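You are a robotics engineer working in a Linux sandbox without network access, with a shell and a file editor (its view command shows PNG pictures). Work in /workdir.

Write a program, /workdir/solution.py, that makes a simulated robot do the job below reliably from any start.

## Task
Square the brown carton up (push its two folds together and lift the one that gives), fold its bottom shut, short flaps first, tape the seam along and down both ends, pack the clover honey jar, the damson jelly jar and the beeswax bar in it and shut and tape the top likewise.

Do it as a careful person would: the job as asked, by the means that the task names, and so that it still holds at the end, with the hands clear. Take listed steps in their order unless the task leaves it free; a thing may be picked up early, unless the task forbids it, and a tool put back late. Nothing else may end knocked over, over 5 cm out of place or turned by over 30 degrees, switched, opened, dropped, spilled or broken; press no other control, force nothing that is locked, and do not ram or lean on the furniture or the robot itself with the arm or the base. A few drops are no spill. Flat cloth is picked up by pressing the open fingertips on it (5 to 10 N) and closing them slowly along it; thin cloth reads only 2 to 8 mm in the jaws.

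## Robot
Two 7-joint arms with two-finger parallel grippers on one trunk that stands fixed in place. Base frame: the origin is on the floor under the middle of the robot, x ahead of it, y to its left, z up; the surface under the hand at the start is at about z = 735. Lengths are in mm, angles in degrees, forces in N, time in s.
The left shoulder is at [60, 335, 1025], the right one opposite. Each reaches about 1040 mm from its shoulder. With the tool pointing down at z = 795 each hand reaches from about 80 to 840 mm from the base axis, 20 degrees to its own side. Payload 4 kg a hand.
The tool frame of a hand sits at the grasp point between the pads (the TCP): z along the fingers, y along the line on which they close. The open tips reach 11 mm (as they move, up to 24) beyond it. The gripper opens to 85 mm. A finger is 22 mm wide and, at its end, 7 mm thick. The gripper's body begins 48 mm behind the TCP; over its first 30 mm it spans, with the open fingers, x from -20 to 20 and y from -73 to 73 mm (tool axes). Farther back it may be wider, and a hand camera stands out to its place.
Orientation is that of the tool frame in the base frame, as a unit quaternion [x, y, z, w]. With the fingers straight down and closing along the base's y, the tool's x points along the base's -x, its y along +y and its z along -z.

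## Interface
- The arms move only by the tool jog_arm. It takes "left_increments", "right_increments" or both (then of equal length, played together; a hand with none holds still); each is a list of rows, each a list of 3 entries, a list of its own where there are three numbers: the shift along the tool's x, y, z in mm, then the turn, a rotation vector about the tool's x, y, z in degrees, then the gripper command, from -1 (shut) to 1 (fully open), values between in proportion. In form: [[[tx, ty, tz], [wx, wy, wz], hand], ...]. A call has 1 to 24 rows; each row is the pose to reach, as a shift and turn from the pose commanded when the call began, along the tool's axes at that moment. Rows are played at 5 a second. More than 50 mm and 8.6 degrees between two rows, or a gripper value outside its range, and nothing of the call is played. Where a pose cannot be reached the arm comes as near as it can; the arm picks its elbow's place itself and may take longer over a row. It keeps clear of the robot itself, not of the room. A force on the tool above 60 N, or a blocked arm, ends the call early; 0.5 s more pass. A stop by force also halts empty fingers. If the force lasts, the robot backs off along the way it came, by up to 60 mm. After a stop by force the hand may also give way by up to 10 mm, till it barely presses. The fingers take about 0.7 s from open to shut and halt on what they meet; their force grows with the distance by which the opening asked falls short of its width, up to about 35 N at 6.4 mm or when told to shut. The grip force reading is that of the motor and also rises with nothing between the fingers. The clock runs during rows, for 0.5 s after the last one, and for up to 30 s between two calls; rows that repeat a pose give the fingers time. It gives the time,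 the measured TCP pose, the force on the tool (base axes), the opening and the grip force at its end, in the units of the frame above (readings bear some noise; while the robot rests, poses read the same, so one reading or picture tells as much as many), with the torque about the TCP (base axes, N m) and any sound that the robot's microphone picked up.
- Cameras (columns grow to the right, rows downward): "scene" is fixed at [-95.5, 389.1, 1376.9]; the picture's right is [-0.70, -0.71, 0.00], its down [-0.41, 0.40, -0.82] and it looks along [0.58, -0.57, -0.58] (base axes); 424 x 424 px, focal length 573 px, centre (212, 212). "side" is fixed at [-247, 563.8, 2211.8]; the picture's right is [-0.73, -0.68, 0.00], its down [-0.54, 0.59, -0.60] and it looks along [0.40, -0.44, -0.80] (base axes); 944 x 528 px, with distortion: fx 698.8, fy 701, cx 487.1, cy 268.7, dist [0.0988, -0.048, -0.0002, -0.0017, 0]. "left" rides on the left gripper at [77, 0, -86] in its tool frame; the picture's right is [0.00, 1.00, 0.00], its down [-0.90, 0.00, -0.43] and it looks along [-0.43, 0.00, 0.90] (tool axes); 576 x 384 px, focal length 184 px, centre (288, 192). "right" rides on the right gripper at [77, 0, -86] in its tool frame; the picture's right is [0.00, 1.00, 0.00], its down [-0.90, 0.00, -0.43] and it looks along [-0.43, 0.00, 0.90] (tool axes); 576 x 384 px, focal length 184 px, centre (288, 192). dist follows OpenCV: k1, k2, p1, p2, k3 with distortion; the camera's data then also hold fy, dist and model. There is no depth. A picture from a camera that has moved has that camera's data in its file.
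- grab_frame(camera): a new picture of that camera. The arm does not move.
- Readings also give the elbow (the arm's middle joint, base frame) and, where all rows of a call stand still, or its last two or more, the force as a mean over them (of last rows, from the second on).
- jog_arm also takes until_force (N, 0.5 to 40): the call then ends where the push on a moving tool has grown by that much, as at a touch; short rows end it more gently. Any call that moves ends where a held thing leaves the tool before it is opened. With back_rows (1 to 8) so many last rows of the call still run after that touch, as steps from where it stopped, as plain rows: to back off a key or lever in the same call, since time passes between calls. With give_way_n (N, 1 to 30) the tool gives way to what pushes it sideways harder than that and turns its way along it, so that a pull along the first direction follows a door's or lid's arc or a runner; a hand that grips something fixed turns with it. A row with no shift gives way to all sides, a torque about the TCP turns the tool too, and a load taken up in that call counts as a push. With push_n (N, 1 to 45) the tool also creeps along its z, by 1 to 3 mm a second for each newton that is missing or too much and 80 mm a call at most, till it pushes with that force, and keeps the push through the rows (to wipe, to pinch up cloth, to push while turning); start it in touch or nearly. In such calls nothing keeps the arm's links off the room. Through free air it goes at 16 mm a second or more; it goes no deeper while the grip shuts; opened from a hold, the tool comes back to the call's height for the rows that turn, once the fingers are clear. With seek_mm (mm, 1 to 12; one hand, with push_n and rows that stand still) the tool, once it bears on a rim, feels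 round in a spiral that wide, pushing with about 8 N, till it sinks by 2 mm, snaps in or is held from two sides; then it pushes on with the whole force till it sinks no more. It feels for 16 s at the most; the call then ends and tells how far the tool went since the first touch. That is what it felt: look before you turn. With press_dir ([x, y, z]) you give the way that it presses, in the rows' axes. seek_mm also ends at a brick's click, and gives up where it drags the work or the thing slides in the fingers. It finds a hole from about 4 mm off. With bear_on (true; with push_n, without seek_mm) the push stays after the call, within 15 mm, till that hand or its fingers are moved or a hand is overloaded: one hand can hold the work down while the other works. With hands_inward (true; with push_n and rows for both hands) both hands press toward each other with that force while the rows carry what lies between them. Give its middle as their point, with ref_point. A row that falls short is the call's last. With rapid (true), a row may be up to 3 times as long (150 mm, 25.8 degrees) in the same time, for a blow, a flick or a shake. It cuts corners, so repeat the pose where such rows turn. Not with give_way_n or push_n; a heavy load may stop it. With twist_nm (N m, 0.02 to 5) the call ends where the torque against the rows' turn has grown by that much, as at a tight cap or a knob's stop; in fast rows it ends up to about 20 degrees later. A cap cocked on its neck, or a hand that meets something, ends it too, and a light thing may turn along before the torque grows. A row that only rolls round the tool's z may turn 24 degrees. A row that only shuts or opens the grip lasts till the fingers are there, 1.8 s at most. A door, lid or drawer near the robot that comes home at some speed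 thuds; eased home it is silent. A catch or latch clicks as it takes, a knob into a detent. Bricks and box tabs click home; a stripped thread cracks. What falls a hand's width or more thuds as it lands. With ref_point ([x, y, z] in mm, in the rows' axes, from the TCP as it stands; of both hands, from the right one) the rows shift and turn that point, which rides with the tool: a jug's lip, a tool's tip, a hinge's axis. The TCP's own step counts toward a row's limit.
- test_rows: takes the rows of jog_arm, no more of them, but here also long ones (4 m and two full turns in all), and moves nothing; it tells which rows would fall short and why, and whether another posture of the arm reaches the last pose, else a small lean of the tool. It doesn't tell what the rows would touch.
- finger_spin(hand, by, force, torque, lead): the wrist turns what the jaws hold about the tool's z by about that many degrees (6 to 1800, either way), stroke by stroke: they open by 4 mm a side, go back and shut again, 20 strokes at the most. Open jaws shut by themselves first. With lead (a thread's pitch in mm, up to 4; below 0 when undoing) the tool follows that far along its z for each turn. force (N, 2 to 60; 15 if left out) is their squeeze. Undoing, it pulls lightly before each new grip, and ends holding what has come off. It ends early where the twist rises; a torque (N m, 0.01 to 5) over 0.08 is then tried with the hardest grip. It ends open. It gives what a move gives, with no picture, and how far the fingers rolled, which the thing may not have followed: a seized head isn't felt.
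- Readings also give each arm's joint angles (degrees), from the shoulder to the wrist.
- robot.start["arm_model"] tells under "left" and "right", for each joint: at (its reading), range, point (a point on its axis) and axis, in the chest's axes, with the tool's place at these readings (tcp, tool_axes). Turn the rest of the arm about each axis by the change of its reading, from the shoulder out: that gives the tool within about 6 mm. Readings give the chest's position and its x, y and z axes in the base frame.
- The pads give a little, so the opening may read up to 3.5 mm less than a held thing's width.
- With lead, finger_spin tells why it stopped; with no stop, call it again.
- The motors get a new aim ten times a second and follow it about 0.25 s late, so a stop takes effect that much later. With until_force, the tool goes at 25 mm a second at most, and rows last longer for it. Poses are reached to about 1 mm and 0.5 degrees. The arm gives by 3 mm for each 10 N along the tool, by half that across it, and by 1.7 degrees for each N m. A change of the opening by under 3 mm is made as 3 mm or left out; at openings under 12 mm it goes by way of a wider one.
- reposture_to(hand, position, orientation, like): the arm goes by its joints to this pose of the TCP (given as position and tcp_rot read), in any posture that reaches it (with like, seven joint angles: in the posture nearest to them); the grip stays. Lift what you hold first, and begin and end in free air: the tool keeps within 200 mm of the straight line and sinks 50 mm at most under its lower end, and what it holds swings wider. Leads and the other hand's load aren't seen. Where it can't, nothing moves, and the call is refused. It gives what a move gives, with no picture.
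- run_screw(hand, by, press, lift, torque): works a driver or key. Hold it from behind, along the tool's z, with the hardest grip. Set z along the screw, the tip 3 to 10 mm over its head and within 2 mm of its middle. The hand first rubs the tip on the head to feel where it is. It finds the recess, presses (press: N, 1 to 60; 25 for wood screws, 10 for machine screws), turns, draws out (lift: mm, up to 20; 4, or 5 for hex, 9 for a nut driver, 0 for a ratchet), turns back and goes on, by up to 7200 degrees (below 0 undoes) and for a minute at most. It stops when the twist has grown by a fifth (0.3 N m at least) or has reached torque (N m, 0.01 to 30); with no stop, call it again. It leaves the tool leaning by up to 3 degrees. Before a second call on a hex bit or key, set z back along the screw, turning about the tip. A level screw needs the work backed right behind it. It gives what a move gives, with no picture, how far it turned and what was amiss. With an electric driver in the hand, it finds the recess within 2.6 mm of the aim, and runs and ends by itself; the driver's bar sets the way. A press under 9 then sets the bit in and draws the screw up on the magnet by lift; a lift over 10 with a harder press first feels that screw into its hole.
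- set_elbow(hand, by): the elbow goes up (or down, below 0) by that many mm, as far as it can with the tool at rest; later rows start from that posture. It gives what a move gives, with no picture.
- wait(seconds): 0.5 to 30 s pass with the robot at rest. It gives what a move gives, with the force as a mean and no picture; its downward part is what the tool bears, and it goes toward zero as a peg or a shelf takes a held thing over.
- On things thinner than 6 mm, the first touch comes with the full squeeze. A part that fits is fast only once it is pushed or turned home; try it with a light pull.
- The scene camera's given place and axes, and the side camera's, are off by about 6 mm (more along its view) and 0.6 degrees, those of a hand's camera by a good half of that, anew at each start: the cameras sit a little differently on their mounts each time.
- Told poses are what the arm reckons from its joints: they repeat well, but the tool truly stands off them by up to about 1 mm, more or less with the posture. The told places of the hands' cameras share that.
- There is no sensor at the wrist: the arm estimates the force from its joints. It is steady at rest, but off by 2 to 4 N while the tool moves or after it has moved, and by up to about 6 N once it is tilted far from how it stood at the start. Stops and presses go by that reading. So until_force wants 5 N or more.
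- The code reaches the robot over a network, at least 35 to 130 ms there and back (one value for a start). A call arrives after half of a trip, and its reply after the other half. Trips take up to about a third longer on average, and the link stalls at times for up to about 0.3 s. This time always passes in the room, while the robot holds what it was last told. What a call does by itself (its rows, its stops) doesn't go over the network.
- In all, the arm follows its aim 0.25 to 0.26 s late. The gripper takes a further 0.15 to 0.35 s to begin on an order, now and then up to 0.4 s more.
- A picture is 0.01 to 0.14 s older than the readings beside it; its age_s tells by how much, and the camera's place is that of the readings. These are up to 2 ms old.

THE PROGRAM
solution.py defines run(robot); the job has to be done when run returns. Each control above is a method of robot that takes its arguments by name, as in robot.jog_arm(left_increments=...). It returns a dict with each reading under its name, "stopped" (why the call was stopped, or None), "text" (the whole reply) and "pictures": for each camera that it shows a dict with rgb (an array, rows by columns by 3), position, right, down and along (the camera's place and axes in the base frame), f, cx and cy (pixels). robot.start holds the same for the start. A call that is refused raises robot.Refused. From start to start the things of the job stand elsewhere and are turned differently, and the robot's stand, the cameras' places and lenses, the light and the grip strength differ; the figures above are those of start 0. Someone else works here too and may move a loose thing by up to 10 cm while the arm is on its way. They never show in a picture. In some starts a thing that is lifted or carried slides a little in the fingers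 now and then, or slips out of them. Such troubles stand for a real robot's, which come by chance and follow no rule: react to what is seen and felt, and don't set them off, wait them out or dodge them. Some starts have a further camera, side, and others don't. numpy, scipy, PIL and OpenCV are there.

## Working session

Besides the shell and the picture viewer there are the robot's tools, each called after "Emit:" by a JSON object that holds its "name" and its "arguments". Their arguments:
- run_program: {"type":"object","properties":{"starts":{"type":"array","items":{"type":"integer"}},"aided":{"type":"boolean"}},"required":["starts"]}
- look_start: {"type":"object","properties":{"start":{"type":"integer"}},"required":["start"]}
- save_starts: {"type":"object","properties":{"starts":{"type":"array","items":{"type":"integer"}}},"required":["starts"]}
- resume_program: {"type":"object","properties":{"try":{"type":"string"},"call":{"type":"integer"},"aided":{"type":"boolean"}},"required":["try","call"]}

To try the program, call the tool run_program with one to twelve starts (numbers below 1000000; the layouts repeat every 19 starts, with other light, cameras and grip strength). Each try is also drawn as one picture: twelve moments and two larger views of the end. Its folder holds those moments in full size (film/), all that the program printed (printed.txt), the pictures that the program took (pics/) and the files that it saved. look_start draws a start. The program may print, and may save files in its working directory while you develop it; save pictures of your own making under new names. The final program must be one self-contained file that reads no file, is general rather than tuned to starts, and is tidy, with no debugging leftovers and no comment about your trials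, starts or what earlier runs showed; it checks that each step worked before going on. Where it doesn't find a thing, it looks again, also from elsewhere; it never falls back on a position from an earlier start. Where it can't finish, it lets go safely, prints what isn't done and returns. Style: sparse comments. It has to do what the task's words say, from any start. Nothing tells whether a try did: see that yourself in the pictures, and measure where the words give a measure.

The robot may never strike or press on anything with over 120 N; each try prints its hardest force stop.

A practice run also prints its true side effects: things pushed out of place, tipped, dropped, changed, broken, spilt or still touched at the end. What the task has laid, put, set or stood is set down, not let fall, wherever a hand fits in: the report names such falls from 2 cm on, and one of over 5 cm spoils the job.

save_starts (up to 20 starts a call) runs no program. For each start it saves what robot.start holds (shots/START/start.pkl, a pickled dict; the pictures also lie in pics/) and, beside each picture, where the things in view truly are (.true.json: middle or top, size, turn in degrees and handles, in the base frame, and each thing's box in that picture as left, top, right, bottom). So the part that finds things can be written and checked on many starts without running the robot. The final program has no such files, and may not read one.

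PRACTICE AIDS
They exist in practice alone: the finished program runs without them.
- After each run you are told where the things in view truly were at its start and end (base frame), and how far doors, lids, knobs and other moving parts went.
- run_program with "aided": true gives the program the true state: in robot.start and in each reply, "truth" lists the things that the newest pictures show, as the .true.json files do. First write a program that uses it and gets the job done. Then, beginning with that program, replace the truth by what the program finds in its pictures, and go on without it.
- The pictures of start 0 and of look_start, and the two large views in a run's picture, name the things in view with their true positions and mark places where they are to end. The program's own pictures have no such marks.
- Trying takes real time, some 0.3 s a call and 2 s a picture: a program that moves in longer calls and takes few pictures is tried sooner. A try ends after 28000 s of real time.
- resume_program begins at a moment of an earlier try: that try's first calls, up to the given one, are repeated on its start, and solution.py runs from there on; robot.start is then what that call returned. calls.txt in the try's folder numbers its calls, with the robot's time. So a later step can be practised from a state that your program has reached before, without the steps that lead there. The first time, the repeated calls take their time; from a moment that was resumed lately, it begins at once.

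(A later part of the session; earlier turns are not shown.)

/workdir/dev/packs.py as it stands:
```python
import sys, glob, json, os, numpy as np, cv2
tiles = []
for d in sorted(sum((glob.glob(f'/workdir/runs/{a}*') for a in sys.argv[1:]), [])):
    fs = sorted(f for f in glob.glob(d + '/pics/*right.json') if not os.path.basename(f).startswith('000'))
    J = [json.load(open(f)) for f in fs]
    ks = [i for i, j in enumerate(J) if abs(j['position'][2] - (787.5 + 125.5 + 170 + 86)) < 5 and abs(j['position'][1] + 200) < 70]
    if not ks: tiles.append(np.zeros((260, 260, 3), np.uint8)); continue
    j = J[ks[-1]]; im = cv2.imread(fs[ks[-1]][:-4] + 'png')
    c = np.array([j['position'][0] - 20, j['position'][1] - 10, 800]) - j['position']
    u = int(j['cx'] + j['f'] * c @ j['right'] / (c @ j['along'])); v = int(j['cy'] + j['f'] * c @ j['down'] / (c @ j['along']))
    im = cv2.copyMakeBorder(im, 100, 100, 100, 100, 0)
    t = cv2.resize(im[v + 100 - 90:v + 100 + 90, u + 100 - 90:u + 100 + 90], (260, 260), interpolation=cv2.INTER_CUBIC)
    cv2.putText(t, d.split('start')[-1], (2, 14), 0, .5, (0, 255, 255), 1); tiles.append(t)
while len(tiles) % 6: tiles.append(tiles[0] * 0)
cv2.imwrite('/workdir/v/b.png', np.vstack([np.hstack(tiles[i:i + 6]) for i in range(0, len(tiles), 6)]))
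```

View /workdir/v/a.png

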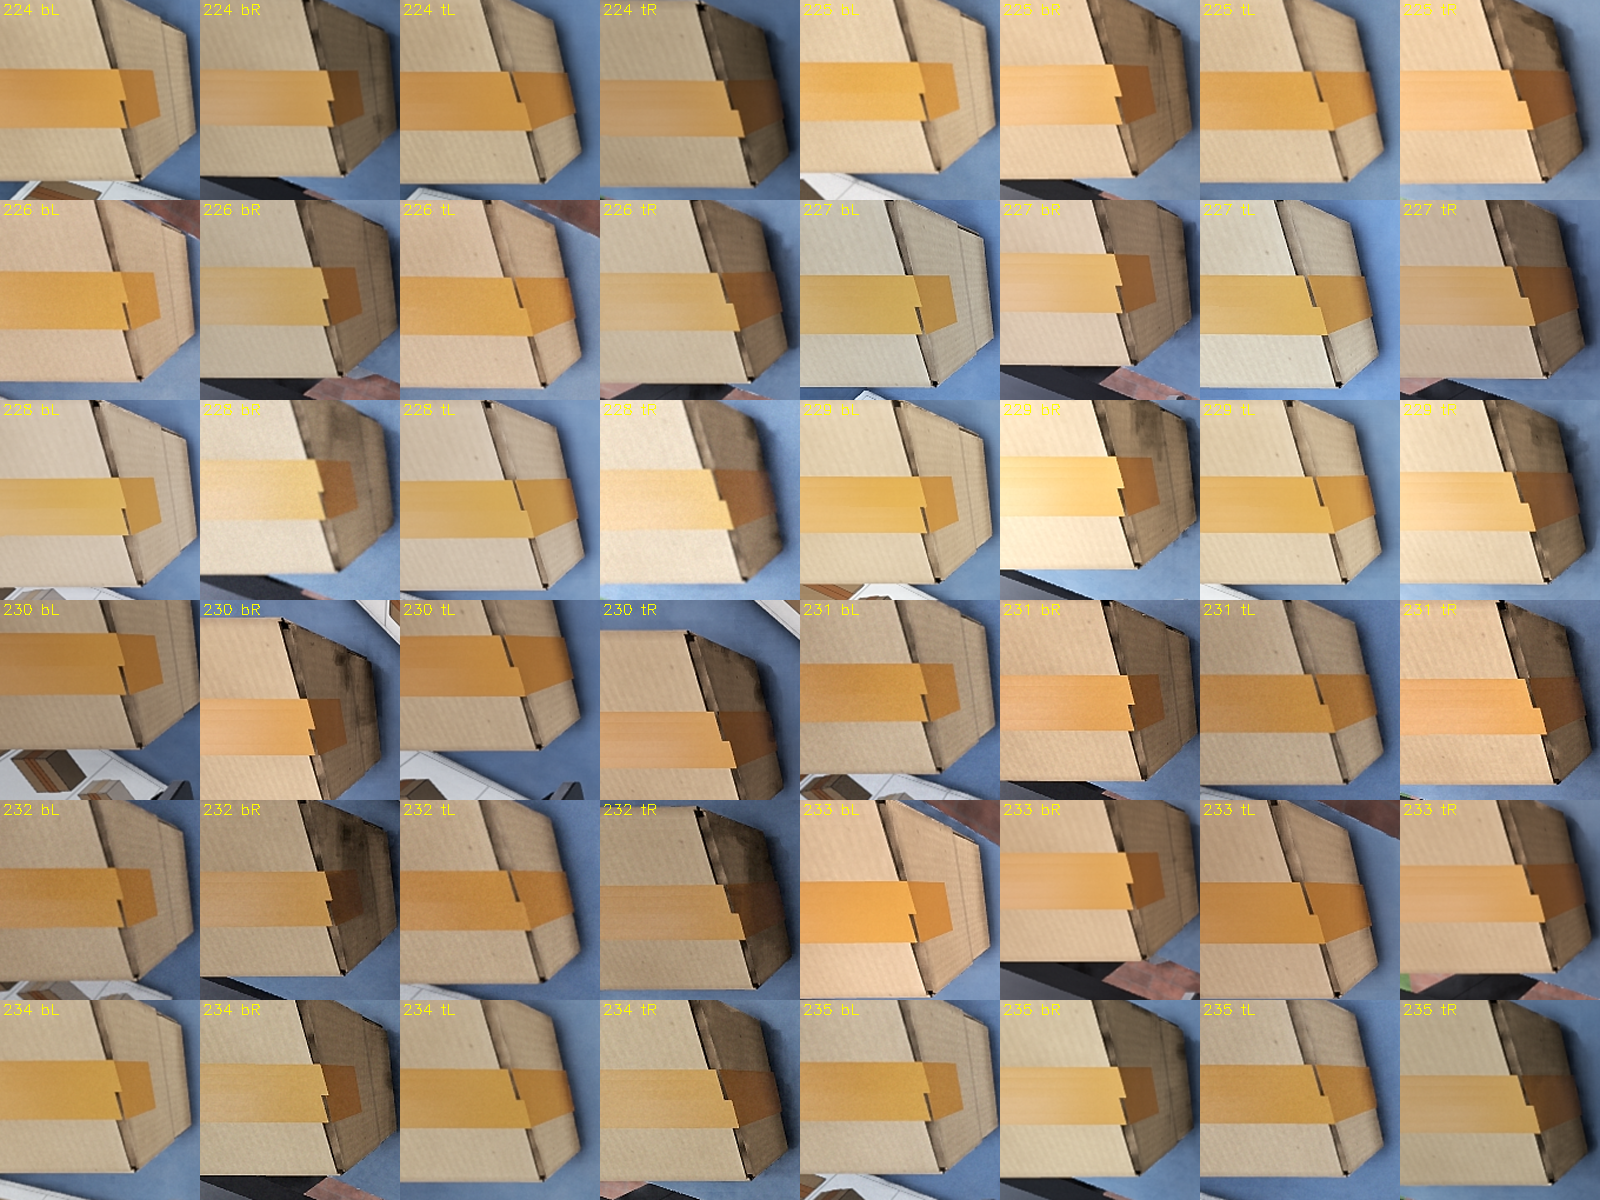

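View /workdir/v/b.png

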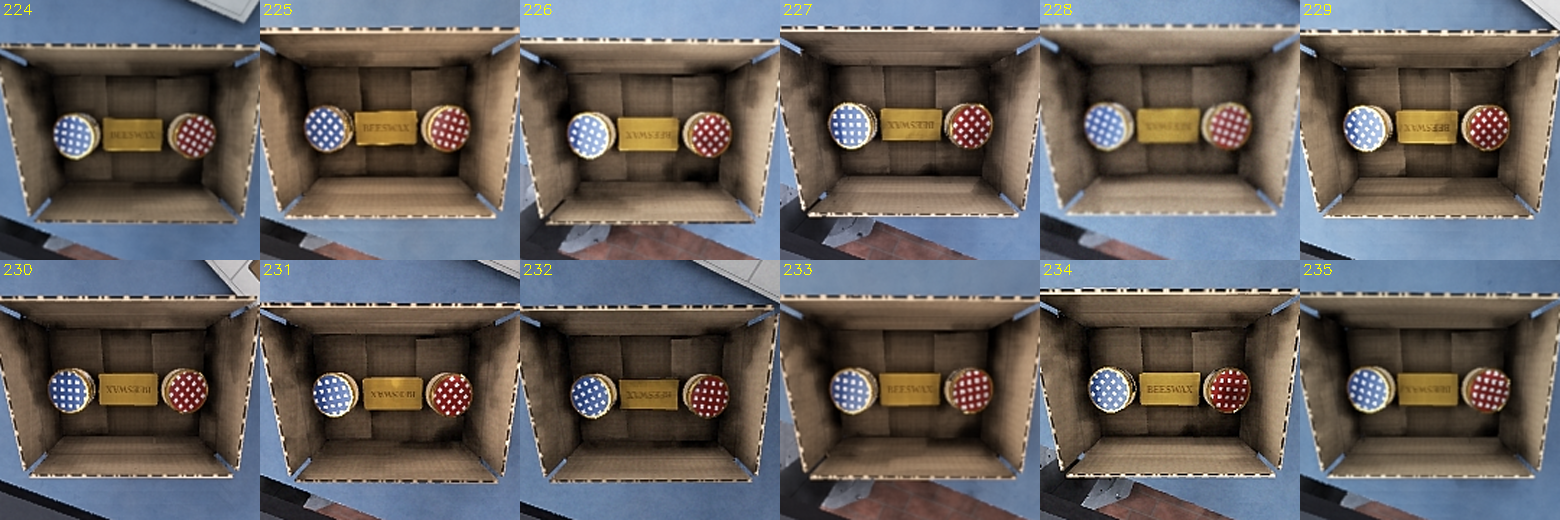

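Emit:
{"name": "run_program", "arguments": {"starts": [236,237,238,239,240,241,242]}}

```text
start 236: the program ran to its end; ended at 988 s after 470 calls; force stops 0; side effects: none; picture: runs/080_start236/film.png
truly, at the start (base frame, mm): brown carton middle [345.0, -27.0, 737.0], turned -76.0 degrees; clover honey jar middle [443.0, 163.0, 768.0], turned -12.0 degrees; brown carton inside top [302.0, -38.0, 813.0], turned -76.0 degrees; damson jelly jar middle [595.0, -20.0, 768.0], turned -171.0 degrees; beeswax bar middle [561.0, 97.0, 747.0], turned 168.0 degrees; brown carton back top flap middle [468.0, -151.0, 746.0], turned to 0.0 degrees (shut 90.0, open 0.0); brown carton back wall middle [382.0, -172.0, 746.0], turned to 178.0 degrees (shut 90.0, open 0.0); brown carton right top flap middle [472.0, -186.0, 739.0], turned to -0.0 degrees (shut 90.0, open 0.0); brown carton right wall middle [390.0, -207.0, 739.0], turned to 2.0 degrees (shut 90.0, open 0.0); brown carton back bottom flap middle [295.0, -194.0, 746.0], turned to 0.0 degrees (shut 90.0, open 0.0); brown carton right bottom flap middle [308.0, -227.0, 739.0], turned to -0.0 degrees (shut 90.0, open 0.0); brown carton left top flap middle [419.0, 28.0, 743.0], turned to 0.0 degrees (shut 90.0, open 0.0); brown carton front top flap middle [431.0, -5.0, 737.0], turned to 0.0 degrees (shut 90.0, open 0.0); brown carton left wall middle [337.0, 7.0, 743.0], turned to 2.0 degrees (shut 90.0, open 0.0); brown carton front bottom flap middle [259.0, -49.0, 737.0], turned to 0.0 degrees (shut 90.0, open 0.0); brown carton left bottom flap middle [254.0, -13.0, 743.0], turned to 0.0 degrees (shut 90.0, open 0.0)
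truly, at the end (base frame, mm): brown carton middle [515.0, -176.0, 787.0], turned -66.0 degrees; clover honey jar middle [416.0, -139.0, 775.0], turned -3.0 degrees; brown carton inside top [445.0, -207.0, 743.0], turned -66.0 degrees; damson jelly jar middle [478.0, -277.0, 775.0], turned -162.0 degrees; beeswax bar middle [447.0, -208.0, 754.0], turned 114.0 degrees; brown carton right top flap middle [475.0, -276.0, 834.0], turned to 90.0 degrees (shut 90.0, open 0.0); brown carton right wall middle [491.0, -311.0, 787.0], turned to 88.6 degrees (shut 90.0, open 0.0); red tape gun middle [567.0, -545.0, 764.0], turned 5.0 degrees; brown carton back top flap middle [411.0, -226.0, 838.0], turned to 90.3 degrees (shut 90.0, open 0.0); brown carton front top flap middle [480.0, -191.0, 838.0], turned to 90.3 degrees (shut 90.0, open 0.0); brown carton left top flap middle [417.0, -141.0, 834.0], turned to 90.0 degrees (shut 90.0, open 0.0); brown carton back wall middle [376.0, -241.0, 787.0], turned to 91.4 degrees (shut 90.0, open 0.0); brown carton left wall middle [400.0, -106.0, 787.0], turned to 88.6 degrees (shut 90.0, open 0.0); brown carton right bottom flap middle [475.0, -276.0, 740.0], turned to 89.7 degrees (shut 90.0, open 0.0); brown carton back bottom flap middle [411.0, -226.0, 737.0], turned to 90.0 degrees (shut 90.0, open 0.0); brown carton left bottom flap middle [417.0, -141.0, 740.0], turned to 89.7 degrees (shut 90.0, open 0.0)
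truly, parts that move: brown carton back top flap turns from 90 (shut) to 0 (open) degrees: 0 at the start, -0.4 to 90.3 on the way, 90.3 at the end; brown carton back wall turns from 90 (shut) to 0 (open) degrees: 178 at the start, 45.2 to 178 on the way, 91.4 at the end; brown carton right top flap turns from 90 (shut) to 0 (open) degrees: -0 at the start, -0 to 110.9 on the way, 90 at the end; brown carton right wall turns from 90 (shut) to 0 (open) degrees: 2 at the start, 2 to 134.8 on the way, 88.6 at the end; brown carton back bottom flap turns from 90 (shut) to 0 (open) degrees: 0 at the start, 0 to 90.4 on the way, 90 at the end; brown carton right bottom flap turns from 90 (shut) to 0 (open) degrees: -0 at the start, -0 to 149.9 on the way, 89.7 at the end; brown carton left top flap turns from 90 (shut) to 0 (open) degrees: 0 at the start, 0 to 111.1 on the way, 90 at the end; brown carton front top flap turns from 90 (shut) to 0 (open) degrees: 0 at the start, 0 to 91.2 on the way, 90.3 at the end
Done.

start 237: the program ran to its end; ended at 1120 s after 552 calls; force stops 0; side effects: none; picture: runs/080_start237/film.png
truly, at the start (base frame, mm): brown carton middle [388.0, -251.0, 737.0], turned -56.0 degrees; clover honey jar middle [478.0, -10.0, 768.0], turned 118.0 degrees; brown carton inside top [352.0, -276.0, 813.0], turned -56.0 degrees; damson jelly jar middle [334.0, -8.0, 768.0], turned 57.0 degrees; beeswax bar middle [634.0, 48.0, 747.0], turned -162.0 degrees; red tape gun middle [471.0, -614.0, 764.0], turned -11.0 degrees; brown carton right bottom flap middle [423.0, -451.0, 739.0], turned to -0.0 degrees (shut 90.0, open 0.0); brown carton back bottom flap middle [400.0, -424.0, 746.0], turned to 0.0 degrees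 (shut 90.0, open 0.0); brown carton back wall middle [473.0, -374.0, 746.0], turned to 178.0 degrees (shut 90.0, open 0.0); brown carton back top flap middle [546.0, -324.0, 746.0], turned to 0.0 degrees (shut 90.0, open 0.0); carton leaflet middle [784.0, -343.0, 868.0], turned -91.0 degrees; brown carton left top flap middle [438.0, -174.0, 743.0], turned to 0.0 degrees (shut 90.0, open 0.0); brown carton front bottom flap middle [315.0, -301.0, 737.0], turned to 0.0 degrees (shut 90.0, open 0.0); brown carton front top flap middle [462.0, -200.0, 737.0], turned to 0.0 degrees (shut 90.0, open 0.0); brown carton left bottom flap middle [298.0, -270.0, 743.0], turned to 0.0 degrees (shut 90.0, open 0.0)
truly, at the end (base frame, mm): brown carton middle [515.0, -174.0, 787.0], turned -67.0 degrees; clover honey jar middle [414.0, -136.0, 775.0], turned 126.0 degrees; brown carton inside top [445.0, -204.0, 743.0], turned -67.0 degrees; damson jelly jar middle [475.0, -279.0, 775.0], turned 68.0 degrees; brown carton right top flap middle [473.0, -275.0, 834.0], turned to 90.0 degrees (shut 90.0, open 0.0); brown carton right wall middle [489.0, -309.0, 787.0], turned to 87.8 degrees (shut 90.0, open 0.0); red tape gun middle [472.0, -614.0, 764.0], turned -10.0 degrees; brown carton back top flap middle [411.0, -224.0, 838.0], turned to 90.3 degrees (shut 90.0, open 0.0); brown carton left top flap middle [418.0, -138.0, 834.0], turned to 90.0 degrees (shut 90.0, open 0.0); brown carton front top flap middle [480.0, -189.0, 838.0], turned to 90.3 degrees (shut 90.0, open 0.0); brown carton left wall middle [402.0, -104.0, 787.0], turned to 87.8 degrees (shut 90.0, open 0.0); brown carton back wall middle [376.0, -239.0, 787.0], turned to 92.2 degrees (shut 90.0, open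 0.0); carton leaflet middle [784.0, -343.0, 868.0], turned -91.0 degrees; brown carton back bottom flap middle [411.0, -224.0, 737.0], turned to 90.0 degrees (shut 90.0, open 0.0); brown carton left bottom flap middle [418.0, -138.0, 740.0], turned to 89.7 degrees (shut 90.0, open 0.0); brown carton front bottom flap middle [480.0, -189.0, 737.0], turned to 90.0 degrees (shut 90.0, open 0.0)
truly, parts that move: brown carton right bottom flap turns from 90 (shut) to 0 (open) degrees: -0 at the start, -0 to 148.8 on the way, 89.7 at the end; brown carton back bottom flap turns from 90 (shut) to 0 (open) degrees: 0 at the start, 0 to 90.3 on the way, 90 at the end; brown carton back wall turns from 90 (shut) to 0 (open) degrees: 178 at the start, 46.2 to 178 on the way, 92.2 at the end; brown carton back top flap turns from 90 (shut) to 0 (open) degrees: 0 at the start, -0.4 to 90.3 on the way, 90.3 at the end; brown carton left top flap turns from 90 (shut) to 0 (open) degrees: 0 at the start, 0 to 111.5 on the way, 90 at the end; brown carton front bottom flap turns from 90 (shut) to 0 (open) degrees: 0 at the start, 0 to 90.3 on the way, 90 at the end; brown carton front top flap turns from 90 (shut) to 0 (open) degrees: 0 at the start, 0 to 90.9 on the way, 90.3 at the end; brown carton left bottom flap turns from 90 (shut) to 0 (open) degrees: 0 at the start, 0 to 148.7 on the way, 89.7 at the end
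Trouble at "tape the bottom": stopped in row 8 (right hand): the held thing left the tool; the commanded pose is now the measured one
Done.

start 238: the program ran to its end; ended at 922 s after 452 calls; force stops 0; side effects: none; picture: runs/080_start238/film.png
truly, at the start (base frame, mm): brown carton middle [417.0, -99.0, 737.0], turned -63.0 degrees; clover honey jar middle [469.0, 111.0, 768.0], turned 164.0 degrees; brown carton inside top [378.0, -119.0, 813.0], turned -63.0 degrees; damson jelly jar middle [293.0, 125.0, 768.0], turned 174.0 degrees; beeswax bar middle [527.0, 252.0, 747.0], turned 30.0 degrees; brown carton back wall middle [486.0, -232.0, 746.0], turned to 178.0 degrees (shut 90.0, open 0.0); brown carton back bottom flap middle [406.0, -273.0, 746.0], turned to 0.0 degrees (shut 90.0, open 0.0); brown carton left wall middle [401.0, -68.0, 743.0], turned to 2.0 degrees (shut 90.0, open 0.0); brown carton front bottom flap middle [338.0, -139.0, 737.0], turned to 0.0 degrees (shut 90.0, open 0.0); brown carton left bottom flap middle [326.0, -106.0, 743.0], turned to 0.0 degrees (shut 90.0, open 0.0); brown carton right wall middle [502.0, -264.0, 739.0], turned to 2.0 degrees (shut 90.0, open 0.0); brown carton back top flap middle [565.0, -192.0, 746.0], turned to 0.0 degrees (shut 90.0, open 0.0); brown carton front top flap middle [496.0, -58.0, 737.0], turned to 0.0 degrees (shut 90.0, open 0.0); brown carton right bottom flap middle [426.0, -302.0, 739.0], turned to -0.0 degrees (shut 90.0, open 0.0); brown carton left top flap middle [477.0, -29.0, 743.0], turned to 0.0 degrees (shut 90.0, open 0.0); carton leaflet middle [759.0, -150.0, 868.0], turned -90.0 degrees
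truly, at the end (base frame, mm): brown carton middle [515.0, -173.0, 787.0], turned -67.0 degrees; clover honey jar middle [415.0, -135.0, 775.0], turned 172.0 degrees; brown carton inside top [444.0, -203.0, 743.0], turned -67.0 degrees; damson jelly jar middle [476.0, -277.0, 775.0], turned -163.0 degrees; beeswax bar middle [444.0, -207.0, 754.0], turned 113.0 degrees; brown carton right top flap middle [473.0, -275.0, 834.0], turned to 90.0 degrees (shut 90.0, open 0.0); red tape gun middle [510.0, -468.0, 764.0], turned 3.0 degrees; brown carton right wall middle [489.0, -309.0, 787.0], turned to 87.5 degrees (shut 90.0, open 0.0); brown carton back top flap middle [411.0, -224.0, 838.0], turned to 90.3 degrees (shut 90.0, open 0.0); brown carton left top flap middle [418.0, -138.0, 834.0], turned to 90.0 degrees (shut 90.0, open 0.0); brown carton front top flap middle [480.0, -188.0, 838.0], turned to 90.3 degrees (shut 90.0, open 0.0); brown carton left wall middle [401.0, -104.0, 787.0], turned to 87.5 degrees (shut 90.0, open 0.0); brown carton back wall middle [376.0, -239.0, 787.0], turned to 92.5 degrees (shut 90.0, open 0.0); brown carton back bottom flap middle [411.0, -224.0, 737.0], turned to 90.0 degrees (shut 90.0, open 0.0); brown carton left bottom flap middle [418.0, -138.0, 740.0], turned to 89.7 degrees (shut 90.0, open 0.0); brown carton front bottom flap middle [480.0, -188.0, 737.0], turned to 90.0 degrees (shut 90.0, open 0.0)
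truly, parts that move: brown carton back wall turns from 90 (shut) to 0 (open) degrees: 178 at the start, 47.4 to 178 on the way, 92.5 at the end; brown carton back bottom flap turns from 90 (shut) to 0 (open) degrees: 0 at the start, 0 to 90.3 on the way, 90 at the end; brown carton left wall turns from 90 (shut) to 0 (open) degrees: 2 at the start, 2 to 132.6 on the way, 87.5 at the end; brown carton front bottom flap turns from 90 (shut) to 0 (open) degrees: 0 at the start, 0 to 90.3 on the way, 90 at the end; brown carton left bottom flap turns from 90 (shut) to 0 (open) degrees: 0 at the start, -0.2 to 148.9 on the way, 89.7 at the end; brown carton right wall turns from 90 (shut) to 0 (open) degrees: 2 at the start, 2 to 132.6 on the way, 87.5 at the end; brown carton back top flap turns from 90 (shut) to 0 (open) degrees: 0 at the start, -0.3 to 90.3 on the way, 90.3 at the end; brown carton front top flap turns from 90 (shut) to 0 (open) degrees: 0 at the start, 0 to 90.9 on the way, 90.3 at the end
Done.

start 239: the program ran to its end; ended at 969 s after 471 calls; force stops 0; side effects: none; picture: runs/080_start239/film.png
truly, at the start (base frame, mm): brown carton middle [480.0, -205.0, 737.0], turned -90.0 degrees; clover honey jar middle [343.0, 15.0, 768.0], turned 177.0 degrees; brown carton inside top [435.0, -205.0, 813.0], turned -90.0 degrees; damson jelly jar middle [483.0, 87.0, 768.0], turned 68.0 degrees; beeswax bar middle [649.0, 0.0, 747.0], turned 41.0 degrees; brown carton back top flap middle [569.0, -355.0, 746.0], turned to 0.0 degrees (shut 90.0, open 0.0); brown carton back wall middle [480.0, -355.0, 746.0], turned to 178.0 degrees (shut 90.0, open 0.0); brown carton right wall middle [480.0, -390.0, 739.0],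 turned to 2.0 degrees (shut 90.0, open 0.0); brown carton back bottom flap middle [391.0, -355.0, 746.0], turned to 0.0 degrees (shut 90.0, open 0.0); brown carton right bottom flap middle [395.0, -390.0, 739.0], turned to -0.0 degrees (shut 90.0, open 0.0); brown carton front top flap middle [569.0, -205.0, 737.0], turned to 0.0 degrees (shut 90.0, open 0.0); carton leaflet middle [809.0, -300.0, 868.0], turned -90.0 degrees; red tape gun middle [494.0, -613.0, 764.0], turned 5.0 degrees; brown carton left top flap middle [565.0, -170.0, 743.0], turned to 0.0 degrees (shut 90.0, open 0.0); brown carton left wall middle [480.0, -170.0, 743.0], turned to 2.0 degrees (shut 90.0, open 0.0); brown carton front bottom flap middle [391.0, -205.0, 737.0], turned to 0.0 degrees (shut 90.0, open 0.0)
truly, at the end (base frame, mm): brown carton middle [516.0, -173.0, 787.0], turned -66.0 degrees; clover honey jar middle [413.0, -135.0, 775.0], turned -176.0 degrees; brown carton inside top [445.0, -204.0, 743.0], turned -66.0 degrees; damson jelly jar middle [478.0, -277.0, 775.0], turned 77.0 degrees; beeswax bar middle [446.0, -207.0, 754.0], turned -66.0 degrees; brown carton right top flap middle [474.0, -274.0, 834.0], turned to 90.0 degrees (shut 90.0, open 0.0); brown carton right wall middle [491.0, -309.0, 787.0], turned to 88.3 degrees (shut 90.0, open 0.0); red tape gun middle [494.0, -612.0, 764.0], turned 5.0 degrees; brown carton back top flap middle [411.0, -223.0, 838.0], turned to 90.3 degrees (shut 90.0, open 0.0); brown carton left top flap middle [417.0, -138.0, 834.0], turned to 90.0 degrees (shut 90.0, open 0.0); brown carton front top flap middle [481.0, -189.0, 838.0], turned to 90.3 degrees (shut 90.0, open 0.0); brown carton left wall middle [401.0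, -104.0, 787.0], turned to 88.3 degrees (shut 90.0, open 0.0); brown carton back wall middle [376.0, -239.0, 787.0], turned to 91.7 degrees (shut 90.0, open 0.0); brown carton back bottom flap middle [411.0, -223.0, 737.0], turned to 90.0 degrees (shut 90.0, open 0.0); brown carton left bottom flap middle [417.0, -138.0, 740.0], turned to 89.7 degrees (shut 90.0, open 0.0); brown carton front bottom flap middle [481.0, -189.0, 737.0], turned to 90.0 degrees (shut 90.0, open 0.0)
truly, parts that move: brown carton back top flap turns from 90 (shut) to 0 (open) degrees: 0 at the start, -0.4 to 90.3 on the way, 90.3 at the end; brown carton back wall turns from 90 (shut) to 0 (open) degrees: 178 at the start, 46 to 178 on the way, 91.7 at the end; brown carton right wall turns from 90 (shut) to 0 (open) degrees: 2 at the start, 2 to 134 on the way, 88.3 at the end; brown carton back bottom flap turns from 90 (shut) to 0 (open) degrees: 0 at the start, 0 to 90.3 on the way, 90 at the end; brown carton right bottom flap turns from 90 (shut) to 0 (open) degrees: -0 at the start, -0 to 149 on the way, 89.7 at the end; brown carton front top flap turns from 90 (shut) to 0 (open) degrees: 0 at the start, -0.1 to 91.1 on the way, 90.3 at the end; brown carton left top flap turns from 90 (shut) to 0 (open) degrees: 0 at the start, 0 to 111.3 on the way, 90 at the end; brown carton left wall turns from 90 (shut) to 0 (open) degrees: 2 at the start, 2 to 134 on the way, 88.3 at the end
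Done.

start 240: the program ran to its end; ended at 895 s after 433 calls; force stops 0; side effects: none; picture: runs/080_start240/film.png
truly, at the start (base frame, mm): brown carton middle [343.0, -1.0, 737.0], turned -69.0 degrees; clover honey jar middle [313.0, 308.0, 768.0], turned 173.0 degrees; brown carton inside top [302.0, -17.0, 813.0], turned -69.0 degrees; damson jelly jar middle [415.0, 241.0, 768.0], turned -74.0 degrees; beeswax bar middle [520.0, 132.0, 747.0], turned 82.0 degrees; brown carton back top flap middle [480.0, -109.0, 746.0], turned to 0.0 degrees (shut 90.0, open 0.0); brown carton back wall middle [397.0, -141.0, 746.0], turned to 178.0 degrees (shut 90.0, open 0.0); brown carton right top flap middle [489.0, -143.0, 739.0], turned to -0.0 degrees (shut 90.0, open 0.0); carton leaflet middle [684.0, -97.0, 868.0], turned -92.0 degrees; brown carton right wall middle [410.0, -173.0, 739.0], turned to 2.0 degrees (shut 90.0, open 0.0); brown carton back bottom flap middle [314.0, -172.0, 746.0], turned to 0.0 degrees (shut 90.0, open 0.0); brown carton front top flap middle [426.0, 31.0, 737.0], turned to 0.0 degrees (shut 90.0, open 0.0); brown carton right bottom flap middle [331.0, -204.0, 739.0], turned to -0.0 degrees (shut 90.0, open 0.0); brown carton left top flap middle [410.0, 63.0, 743.0], turned to 0.0 degrees (shut 90.0, open 0.0); brown carton left wall middle [331.0, 32.0, 743.0], turned to 2.0 degrees (shut 90.0, open 0.0); brown carton front bottom flap middle [261.0, -33.0, 737.0], turned to 0.0 degrees (shut 90.0, open 0.0)
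truly, at the end (base frame, mm): brown carton middle [514.0, -174.0, 787.0], turned -66.0 degrees; clover honey jar middle [413.0, -135.0, 775.0], turned -178.0 degrees; brown carton inside top [444.0, -205.0, 743.0], turned -66.0 degrees; damson jelly jar middle [476.0, -277.0, 775.0], turned -66.0 degrees; beeswax bar middle [445.0, -206.0, 754.0], turned 114.0 degrees; brown carton right top flap middle [473.0, -275.0, 834.0], turned to 90.0 degrees (shut 90.0, open 0.0); red tape gun middle [508.0, -447.0, 764.0], turned 24.0 degrees; brown carton right wall middle [490.0, -309.0, 787.0], turned to 88.4 degrees (shut 90.0, open 0.0); brown carton back top flap middle [410.0, -224.0, 838.0], turned to 90.3 degrees (shut 90.0, open 0.0); brown carton left top flap middle [416.0, -139.0, 834.0], turned to 90.0 degrees (shut 90.0, open 0.0); brown carton front top flap middle [479.0, -189.0, 838.0], turned to 90.3 degrees (shut 90.0, open 0.0); brown carton left wall middle [399.0, -104.0, 787.0], turned to 88.4 degrees (shut 90.0, open 0.0); brown carton back wall middle [375.0, -240.0, 787.0], turned to 91.6 degrees (shut 90.0, open 0.0); brown carton right bottom flap middle [473.0, -275.0, 740.0], turned to 89.7 degrees (shut 90.0, open 0.0); carton leaflet middle [686.0, -96.0, 868.0], turned -92.0 degrees; brown carton back bottom flap middle [410.0, -224.0, 737.0], turned to 90.0 degrees (shut 90.0, open 0.0)
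truly, parts that move: brown carton back top flap turns from 90 (shut) to 0 (open) degrees: 0 at the start, -0.3 to 90.3 on the way, 90.3 at the end; brown carton back wall turns from 90 (shut) to 0 (open) degrees: 178 at the start, 45.8 to 178 on the way, 91.6 at the end; brown carton right top flap turns from 90 (shut) to 0 (open) degrees: -0 at the start, -0 to 111.2 on the way, 90 at the end; brown carton right wall turns from 90 (shut) to 0 (open) degrees: 2 at the start, 2 to 134.2 on the way, 88.4 at the end; brown carton back bottom flap turns from 90 (shut) to 0 (open) degrees: 0 at the start, 0 to 90.3 on the way, 90 at the end; brown carton front top flap turns from 90 (shut) to 0 (open) degrees: 0 at the start, 0 to 91.1 on the way, 90.3 at the end; brown carton right bottom flap turns from 90 (shut) to 0 (open) degrees: -0 at the start, -0 to 149.3 on the way, 89.7 at the end; brown carton left top flap turns from 90 (shut) to 0 (open) degrees: 0 at the start, 0 to 111.3 on the way, 90 at the end
Done.

start 241: the program ran to its end; ended at 1008 s after 471 calls; force stops 0; side effects: none; picture: runs/080_start241/film.png
truly, at the start (base frame, mm): brown carton middle [472.0, -126.0, 737.0], turned -116.0 degrees; clover honey jar middle [563.0, 66.0, 768.0], turned -37.0 degrees; brown carton inside top [432.0, -106.0, 813.0], turned -116.0 degrees; damson jelly jar middle [414.0, 99.0, 768.0], turned 169.0 degrees; beeswax bar middle [667.0, 196.0, 747.0], turned -54.0 degrees; brown carton back top flap middle [486.0, -300.0, 746.0], turned to 0.0 degrees (shut 90.0, open 0.0); brown carton back wall middle [406.0, -261.0, 746.0], turned to 178.0 degrees (shut 90.0, open 0.0); brown carton front top flap middle [552.0, -165.0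, 737.0], turned to 0.0 degrees (shut 90.0, open 0.0); brown carton left top flap middle [564.0, -132.0, 743.0], turned to 0.0 degrees (shut 90.0, open 0.0); brown carton left wall middle [487.0, -94.0, 743.0], turned to 2.0 degrees (shut 90.0, open 0.0); brown carton back bottom flap middle [326.0, -222.0, 746.0], turned to 0.0 degrees (shut 90.0, open 0.0); carton leaflet middle [746.0, -117.0, 868.0], turned -82.0 degrees; brown carton front bottom flap middle [392.0, -87.0, 737.0], turned to 0.0 degrees (shut 90.0, open 0.0); brown carton left bottom flap middle [411.0, -57.0, 743.0], turned to 0.0 degrees (shut 90.0, open 0.0); red tape gun middle [531.0, -538.0, 764.0], turned -14.0 degrees
truly, at the end (base frame, mm): brown carton middle [516.0, -174.0, 787.0], turned -67.0 degrees; clover honey jar middle [415.0, -136.0, 775.0], turned 48.0 degrees; brown carton inside top [445.0, -204.0, 743.0], turned -67.0 degrees; damson jelly jar middle [475.0, -278.0, 775.0], turned 178.0 degrees; beeswax bar middle [445.0, -207.0, 754.0], turned -67.0 degrees; brown carton right top flap middle [473.0, -275.0, 834.0], turned to 90.0 degrees (shut 90.0, open 0.0); brown carton right wall middle [489.0, -310.0, 787.0], turned to 87.5 degrees (shut 90.0, open 0.0); red tape gun middle [532.0, -539.0, 764.0], turned -14.0 degrees; brown carton back top flap middle [412.0, -225.0, 838.0], turned to 90.3 degrees (shut 90.0, open 0.0); brown carton left top flap middle [419.0, -138.0, 834.0], turned to 90.0 degrees (shut 90.0, open 0.0); brown carton front top flap middle [481.0, -189.0, 838.0], turned to 90.3 degrees (shut 90.0, open 0.0); brown carton left wall middle [403.0, -104.0, 787.0], turned to 87.5 degrees (shut 90.0, open 0.0); brown carton back wall middle [377.0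, -239.0, 787.0], turned to 92.5 degrees (shut 90.0, open 0.0); brown carton back bottom flap middle [412.0, -225.0, 737.0], turned to 90.0 degrees (shut 90.0, open 0.0); brown carton left bottom flap middle [419.0, -138.0, 740.0], turned to 89.7 degrees (shut 90.0, open 0.0); brown carton front bottom flap middle [481.0, -189.0, 737.0], turned to 90.0 degrees (shut 90.0, open 0.0)
truly, parts that move: brown carton back top flap turns from 90 (shut) to 0 (open) degrees: 0 at the start, -0.4 to 90.3 on the way, 90.3 at the end; brown carton back wall turns from 90 (shut) to 0 (open) degrees: 178 at the start, 47.1 to 178 on the way, 92.5 at the end; brown carton front top flap turns from 90 (shut) to 0 (open) degrees: 0 at the start, 0 to 90.9 on the way, 90.3 at the end; brown carton left top flap turns from 90 (shut) to 0 (open) degrees: 0 at the start, 0 to 111.5 on the way, 90 at the end; brown carton left wall turns from 90 (shut) to 0 (open) degrees: 2 at the start, 2 to 132.9 on the way, 87.5 at the end; brown carton back bottom flap turns from 90 (shut) to 0 (open) degrees: 0 at the start, 0 to 90.3 on the way, 90 at the end; brown carton front bottom flap turns from 90 (shut) to 0 (open) degrees: 0 at the start, 0 to 90.3 on the way, 90 at the end; brown carton left bottom flap turns from 90 (shut) to 0 (open) degrees: 0 at the start, 0 to 148.6 on the way, 89.7 at the end
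Done.

start 242: the program ran to its end; ended at 925 s after 449 calls; force stops 0; side effects: none; picture: runs/080_start242/film.png
truly, at the start (base frame, mm): clover honey jar middle [436.0, 174.0, 768.0], turned -170.0 degrees; brown carton inside top [310.0, -205.0, 813.0], turned -17.0 degrees; damson jelly jar middle [426.0, 15.0, 768.0], turned -87.0 degrees; beeswax bar middle [337.0, 189.0, 747.0], turned 137.0 degrees; brown carton back bottom flap middle [441.0, -290.0, 746.0], turned to 0.0 degrees (shut 90.0, open 0.0); brown carton back wall middle [466.0, -205.0, 746.0], turned to 178.0 degrees (shut 90.0, open 0.0); brown carton back top flap middle [492.0, -120.0, 746.0], turned to 0.0 degrees (shut 90.0, open 0.0); brown carton right top flap middle [524.0, -133.0, 739.0], turned to -0.0 degrees (shut 90.0, open 0.0); carton leaflet middle [723.0, -143.0, 868.0], turned -97.0 degrees; brown carton front bottom flap middle [297.0, -247.0, 737.0], turned to 0.0 degrees (shut 90.0, open 0.0); brown carton left bottom flap middle [265.0, -233.0, 743.0], turned to 0.0 degrees (shut 90.0, open 0.0); brown carton left wall middle [289.0, -152.0, 743.0], turned to 2.0 degrees (shut 90.0, open 0.0); brown carton front top flap middle [348.0, -77.0, 737.0], turned to 0.0 degrees (shut 90.0, open 0.0); brown carton left top flap middle [313.0, -71.0, 743.0], turned to 0.0 degrees (shut 90.0, open 0.0); red tape gun middle [387.0, -609.0, 764.0], turned 11.0 degrees
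truly, at the end (base frame, mm): brown carton middle [515.0, -175.0, 787.0], turned -66.0 degrees; clover honey jar middle [415.0, -137.0, 775.0], turned -163.0 degrees; brown carton inside top [445.0, -206.0, 743.0], turned -66.0 degrees; damson jelly jar middle [476.0, -279.0, 775.0], turned -78.0 degrees; beeswax bar middle [445.0, -207.0, 754.0], turned 113.0 degrees; brown carton right top flap middle [474.0, -275.0, 834.0], turned to 90.0 degrees (shut 90.0, open 0.0); brown carton right wall middle [490.0, -310.0, 787.0], turned to 88.4 degrees (shut 90.0, open 0.0); red tape gun middle [388.0, -609.0, 764.0], turned 10.0 degrees; brown carton back top flap middle [411.0, -225.0, 838.0], turned to 90.3 degrees (shut 90.0, open 0.0); brown carton left top flap middle [417.0, -139.0, 834.0], turned to 90.0 degrees (shut 90.0, open 0.0); brown carton front top flap middle [480.0, -190.0, 838.0], turned to 90.3 degrees (shut 90.0, open 0.0); brown carton left wall middle [401.0, -105.0, 787.0], turned to 88.4 degrees (shut 90.0, open 0.0); brown carton back wall middle [376.0, -240.0, 787.0], turned to 91.6 degrees (shut 90.0, open 0.0); brown carton back bottom flap middle [411.0, -225.0, 737.0], turned to 90.0 degrees (shut 90.0, open 0.0); brown carton left bottom flap middle [417.0, -139.0, 740.0], turned to 89.7 degrees (shut 90.0, open 0.0); brown carton front bottom flap middle [480.0, -190.0, 737.0], turned to 90.0 degrees (shut 90.0, open 0.0)
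truly, parts that move: brown carton back bottom flap turns from 90 (shut) to 0 (open) degrees: 0 at the start, 0 to 90.3 on the way, 90 at the end; brown carton back wall turns from 90 (shut) to 0 (open) degrees: 178 at the start, 45.5 to 178 on the way, 91.6 at the end; brown carton back top flap turns from 90 (shut) to 0 (open) degrees: 0 at the start, -1.2 to 90.3 on the way, 90.3 at the end; brown carton right top flap turns from 90 (shut) to 0 (open) degrees: -0 at the start, -0 to 110.8 on the way, 90 at the end; brown carton front bottom flap turns from 90 (shut) to 0 (open) degrees: 0 at the start, 0 to 90.3 on the way, 90 at the end; brown carton left bottom flap turns from 90 (shut) to 0 (open) degrees: 0 at the start, 0 to 149 on the way, 89.7 at the end; brown carton left wall turns from 90 (shut) to 0 (open) degrees: 2 at the start, 2 to 134.5 on the way, 88.4 at the end; brown carton front top flap turns from 90 (shut) to 0 (open) degrees: 0 at the start, 0 to 91.1 on the way, 90.3 at the end
Done.
```

```bash
cd /workdir/dev; python tapes.py 080; python packs.py 080; cmp ../solution.py ../sol079.py && cmp ../solution.py ../runs/080_start242/solution.py && echo same; cp -r /workdir/dev /workdir/dev_bak_079
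```

```text
same
```

View /workdir/v/a.png

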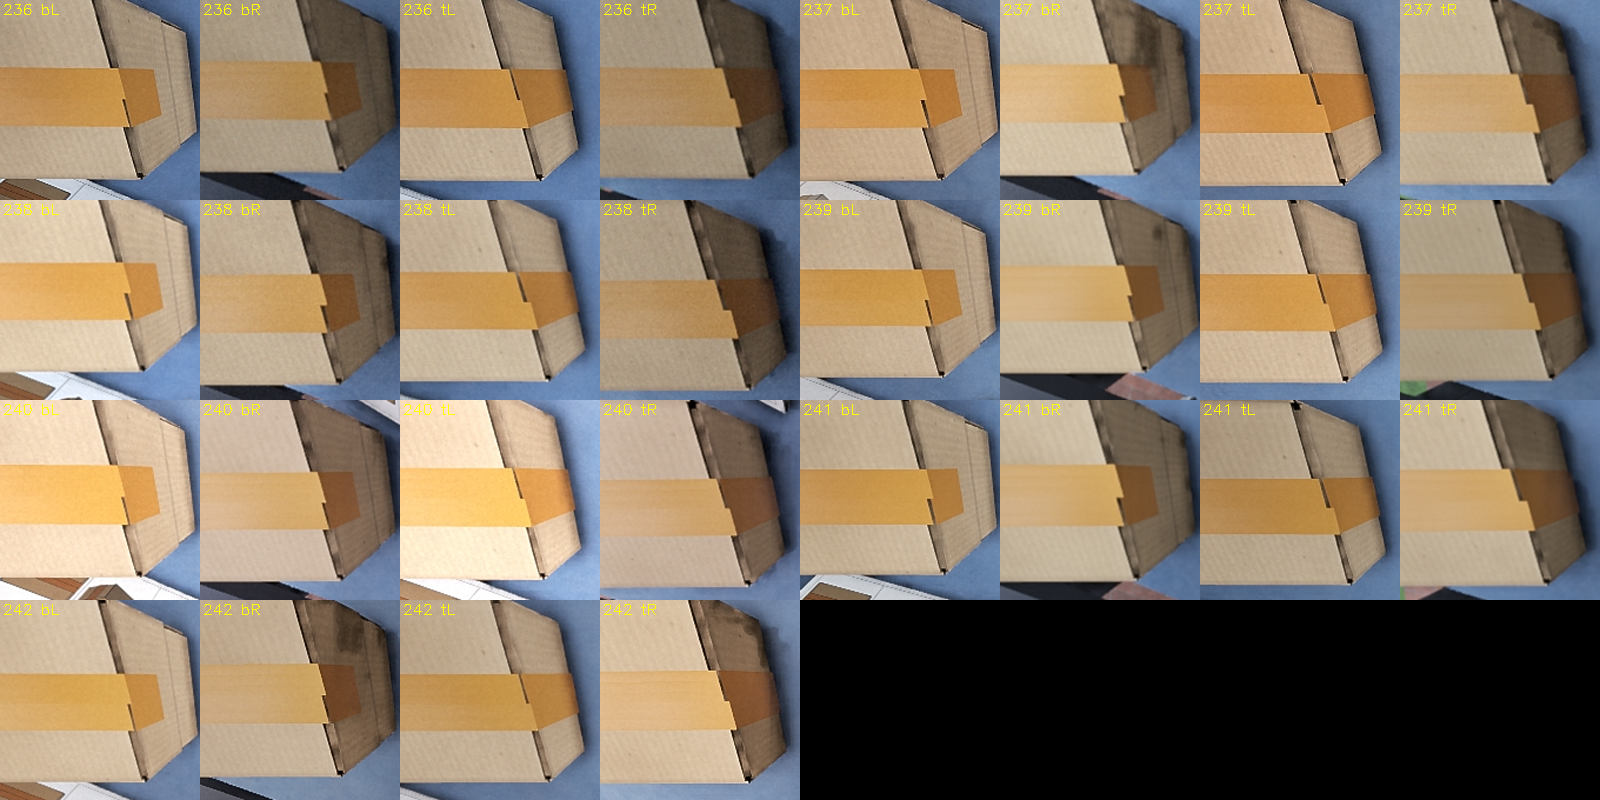

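View /workdir/v/b.png

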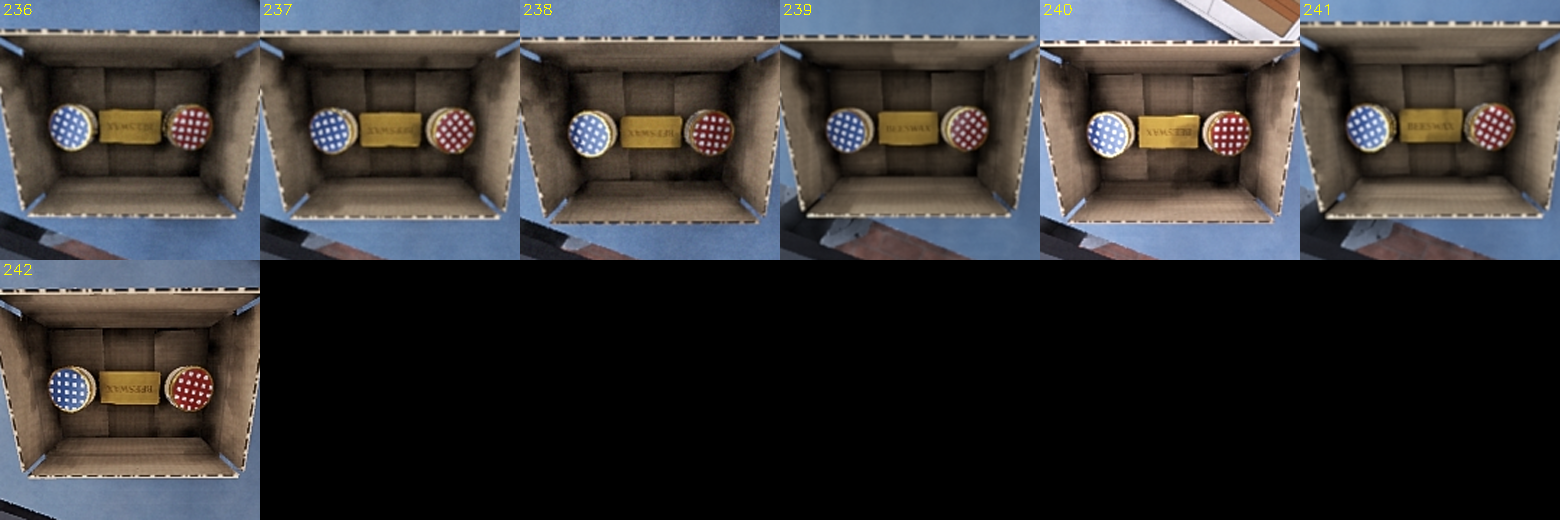

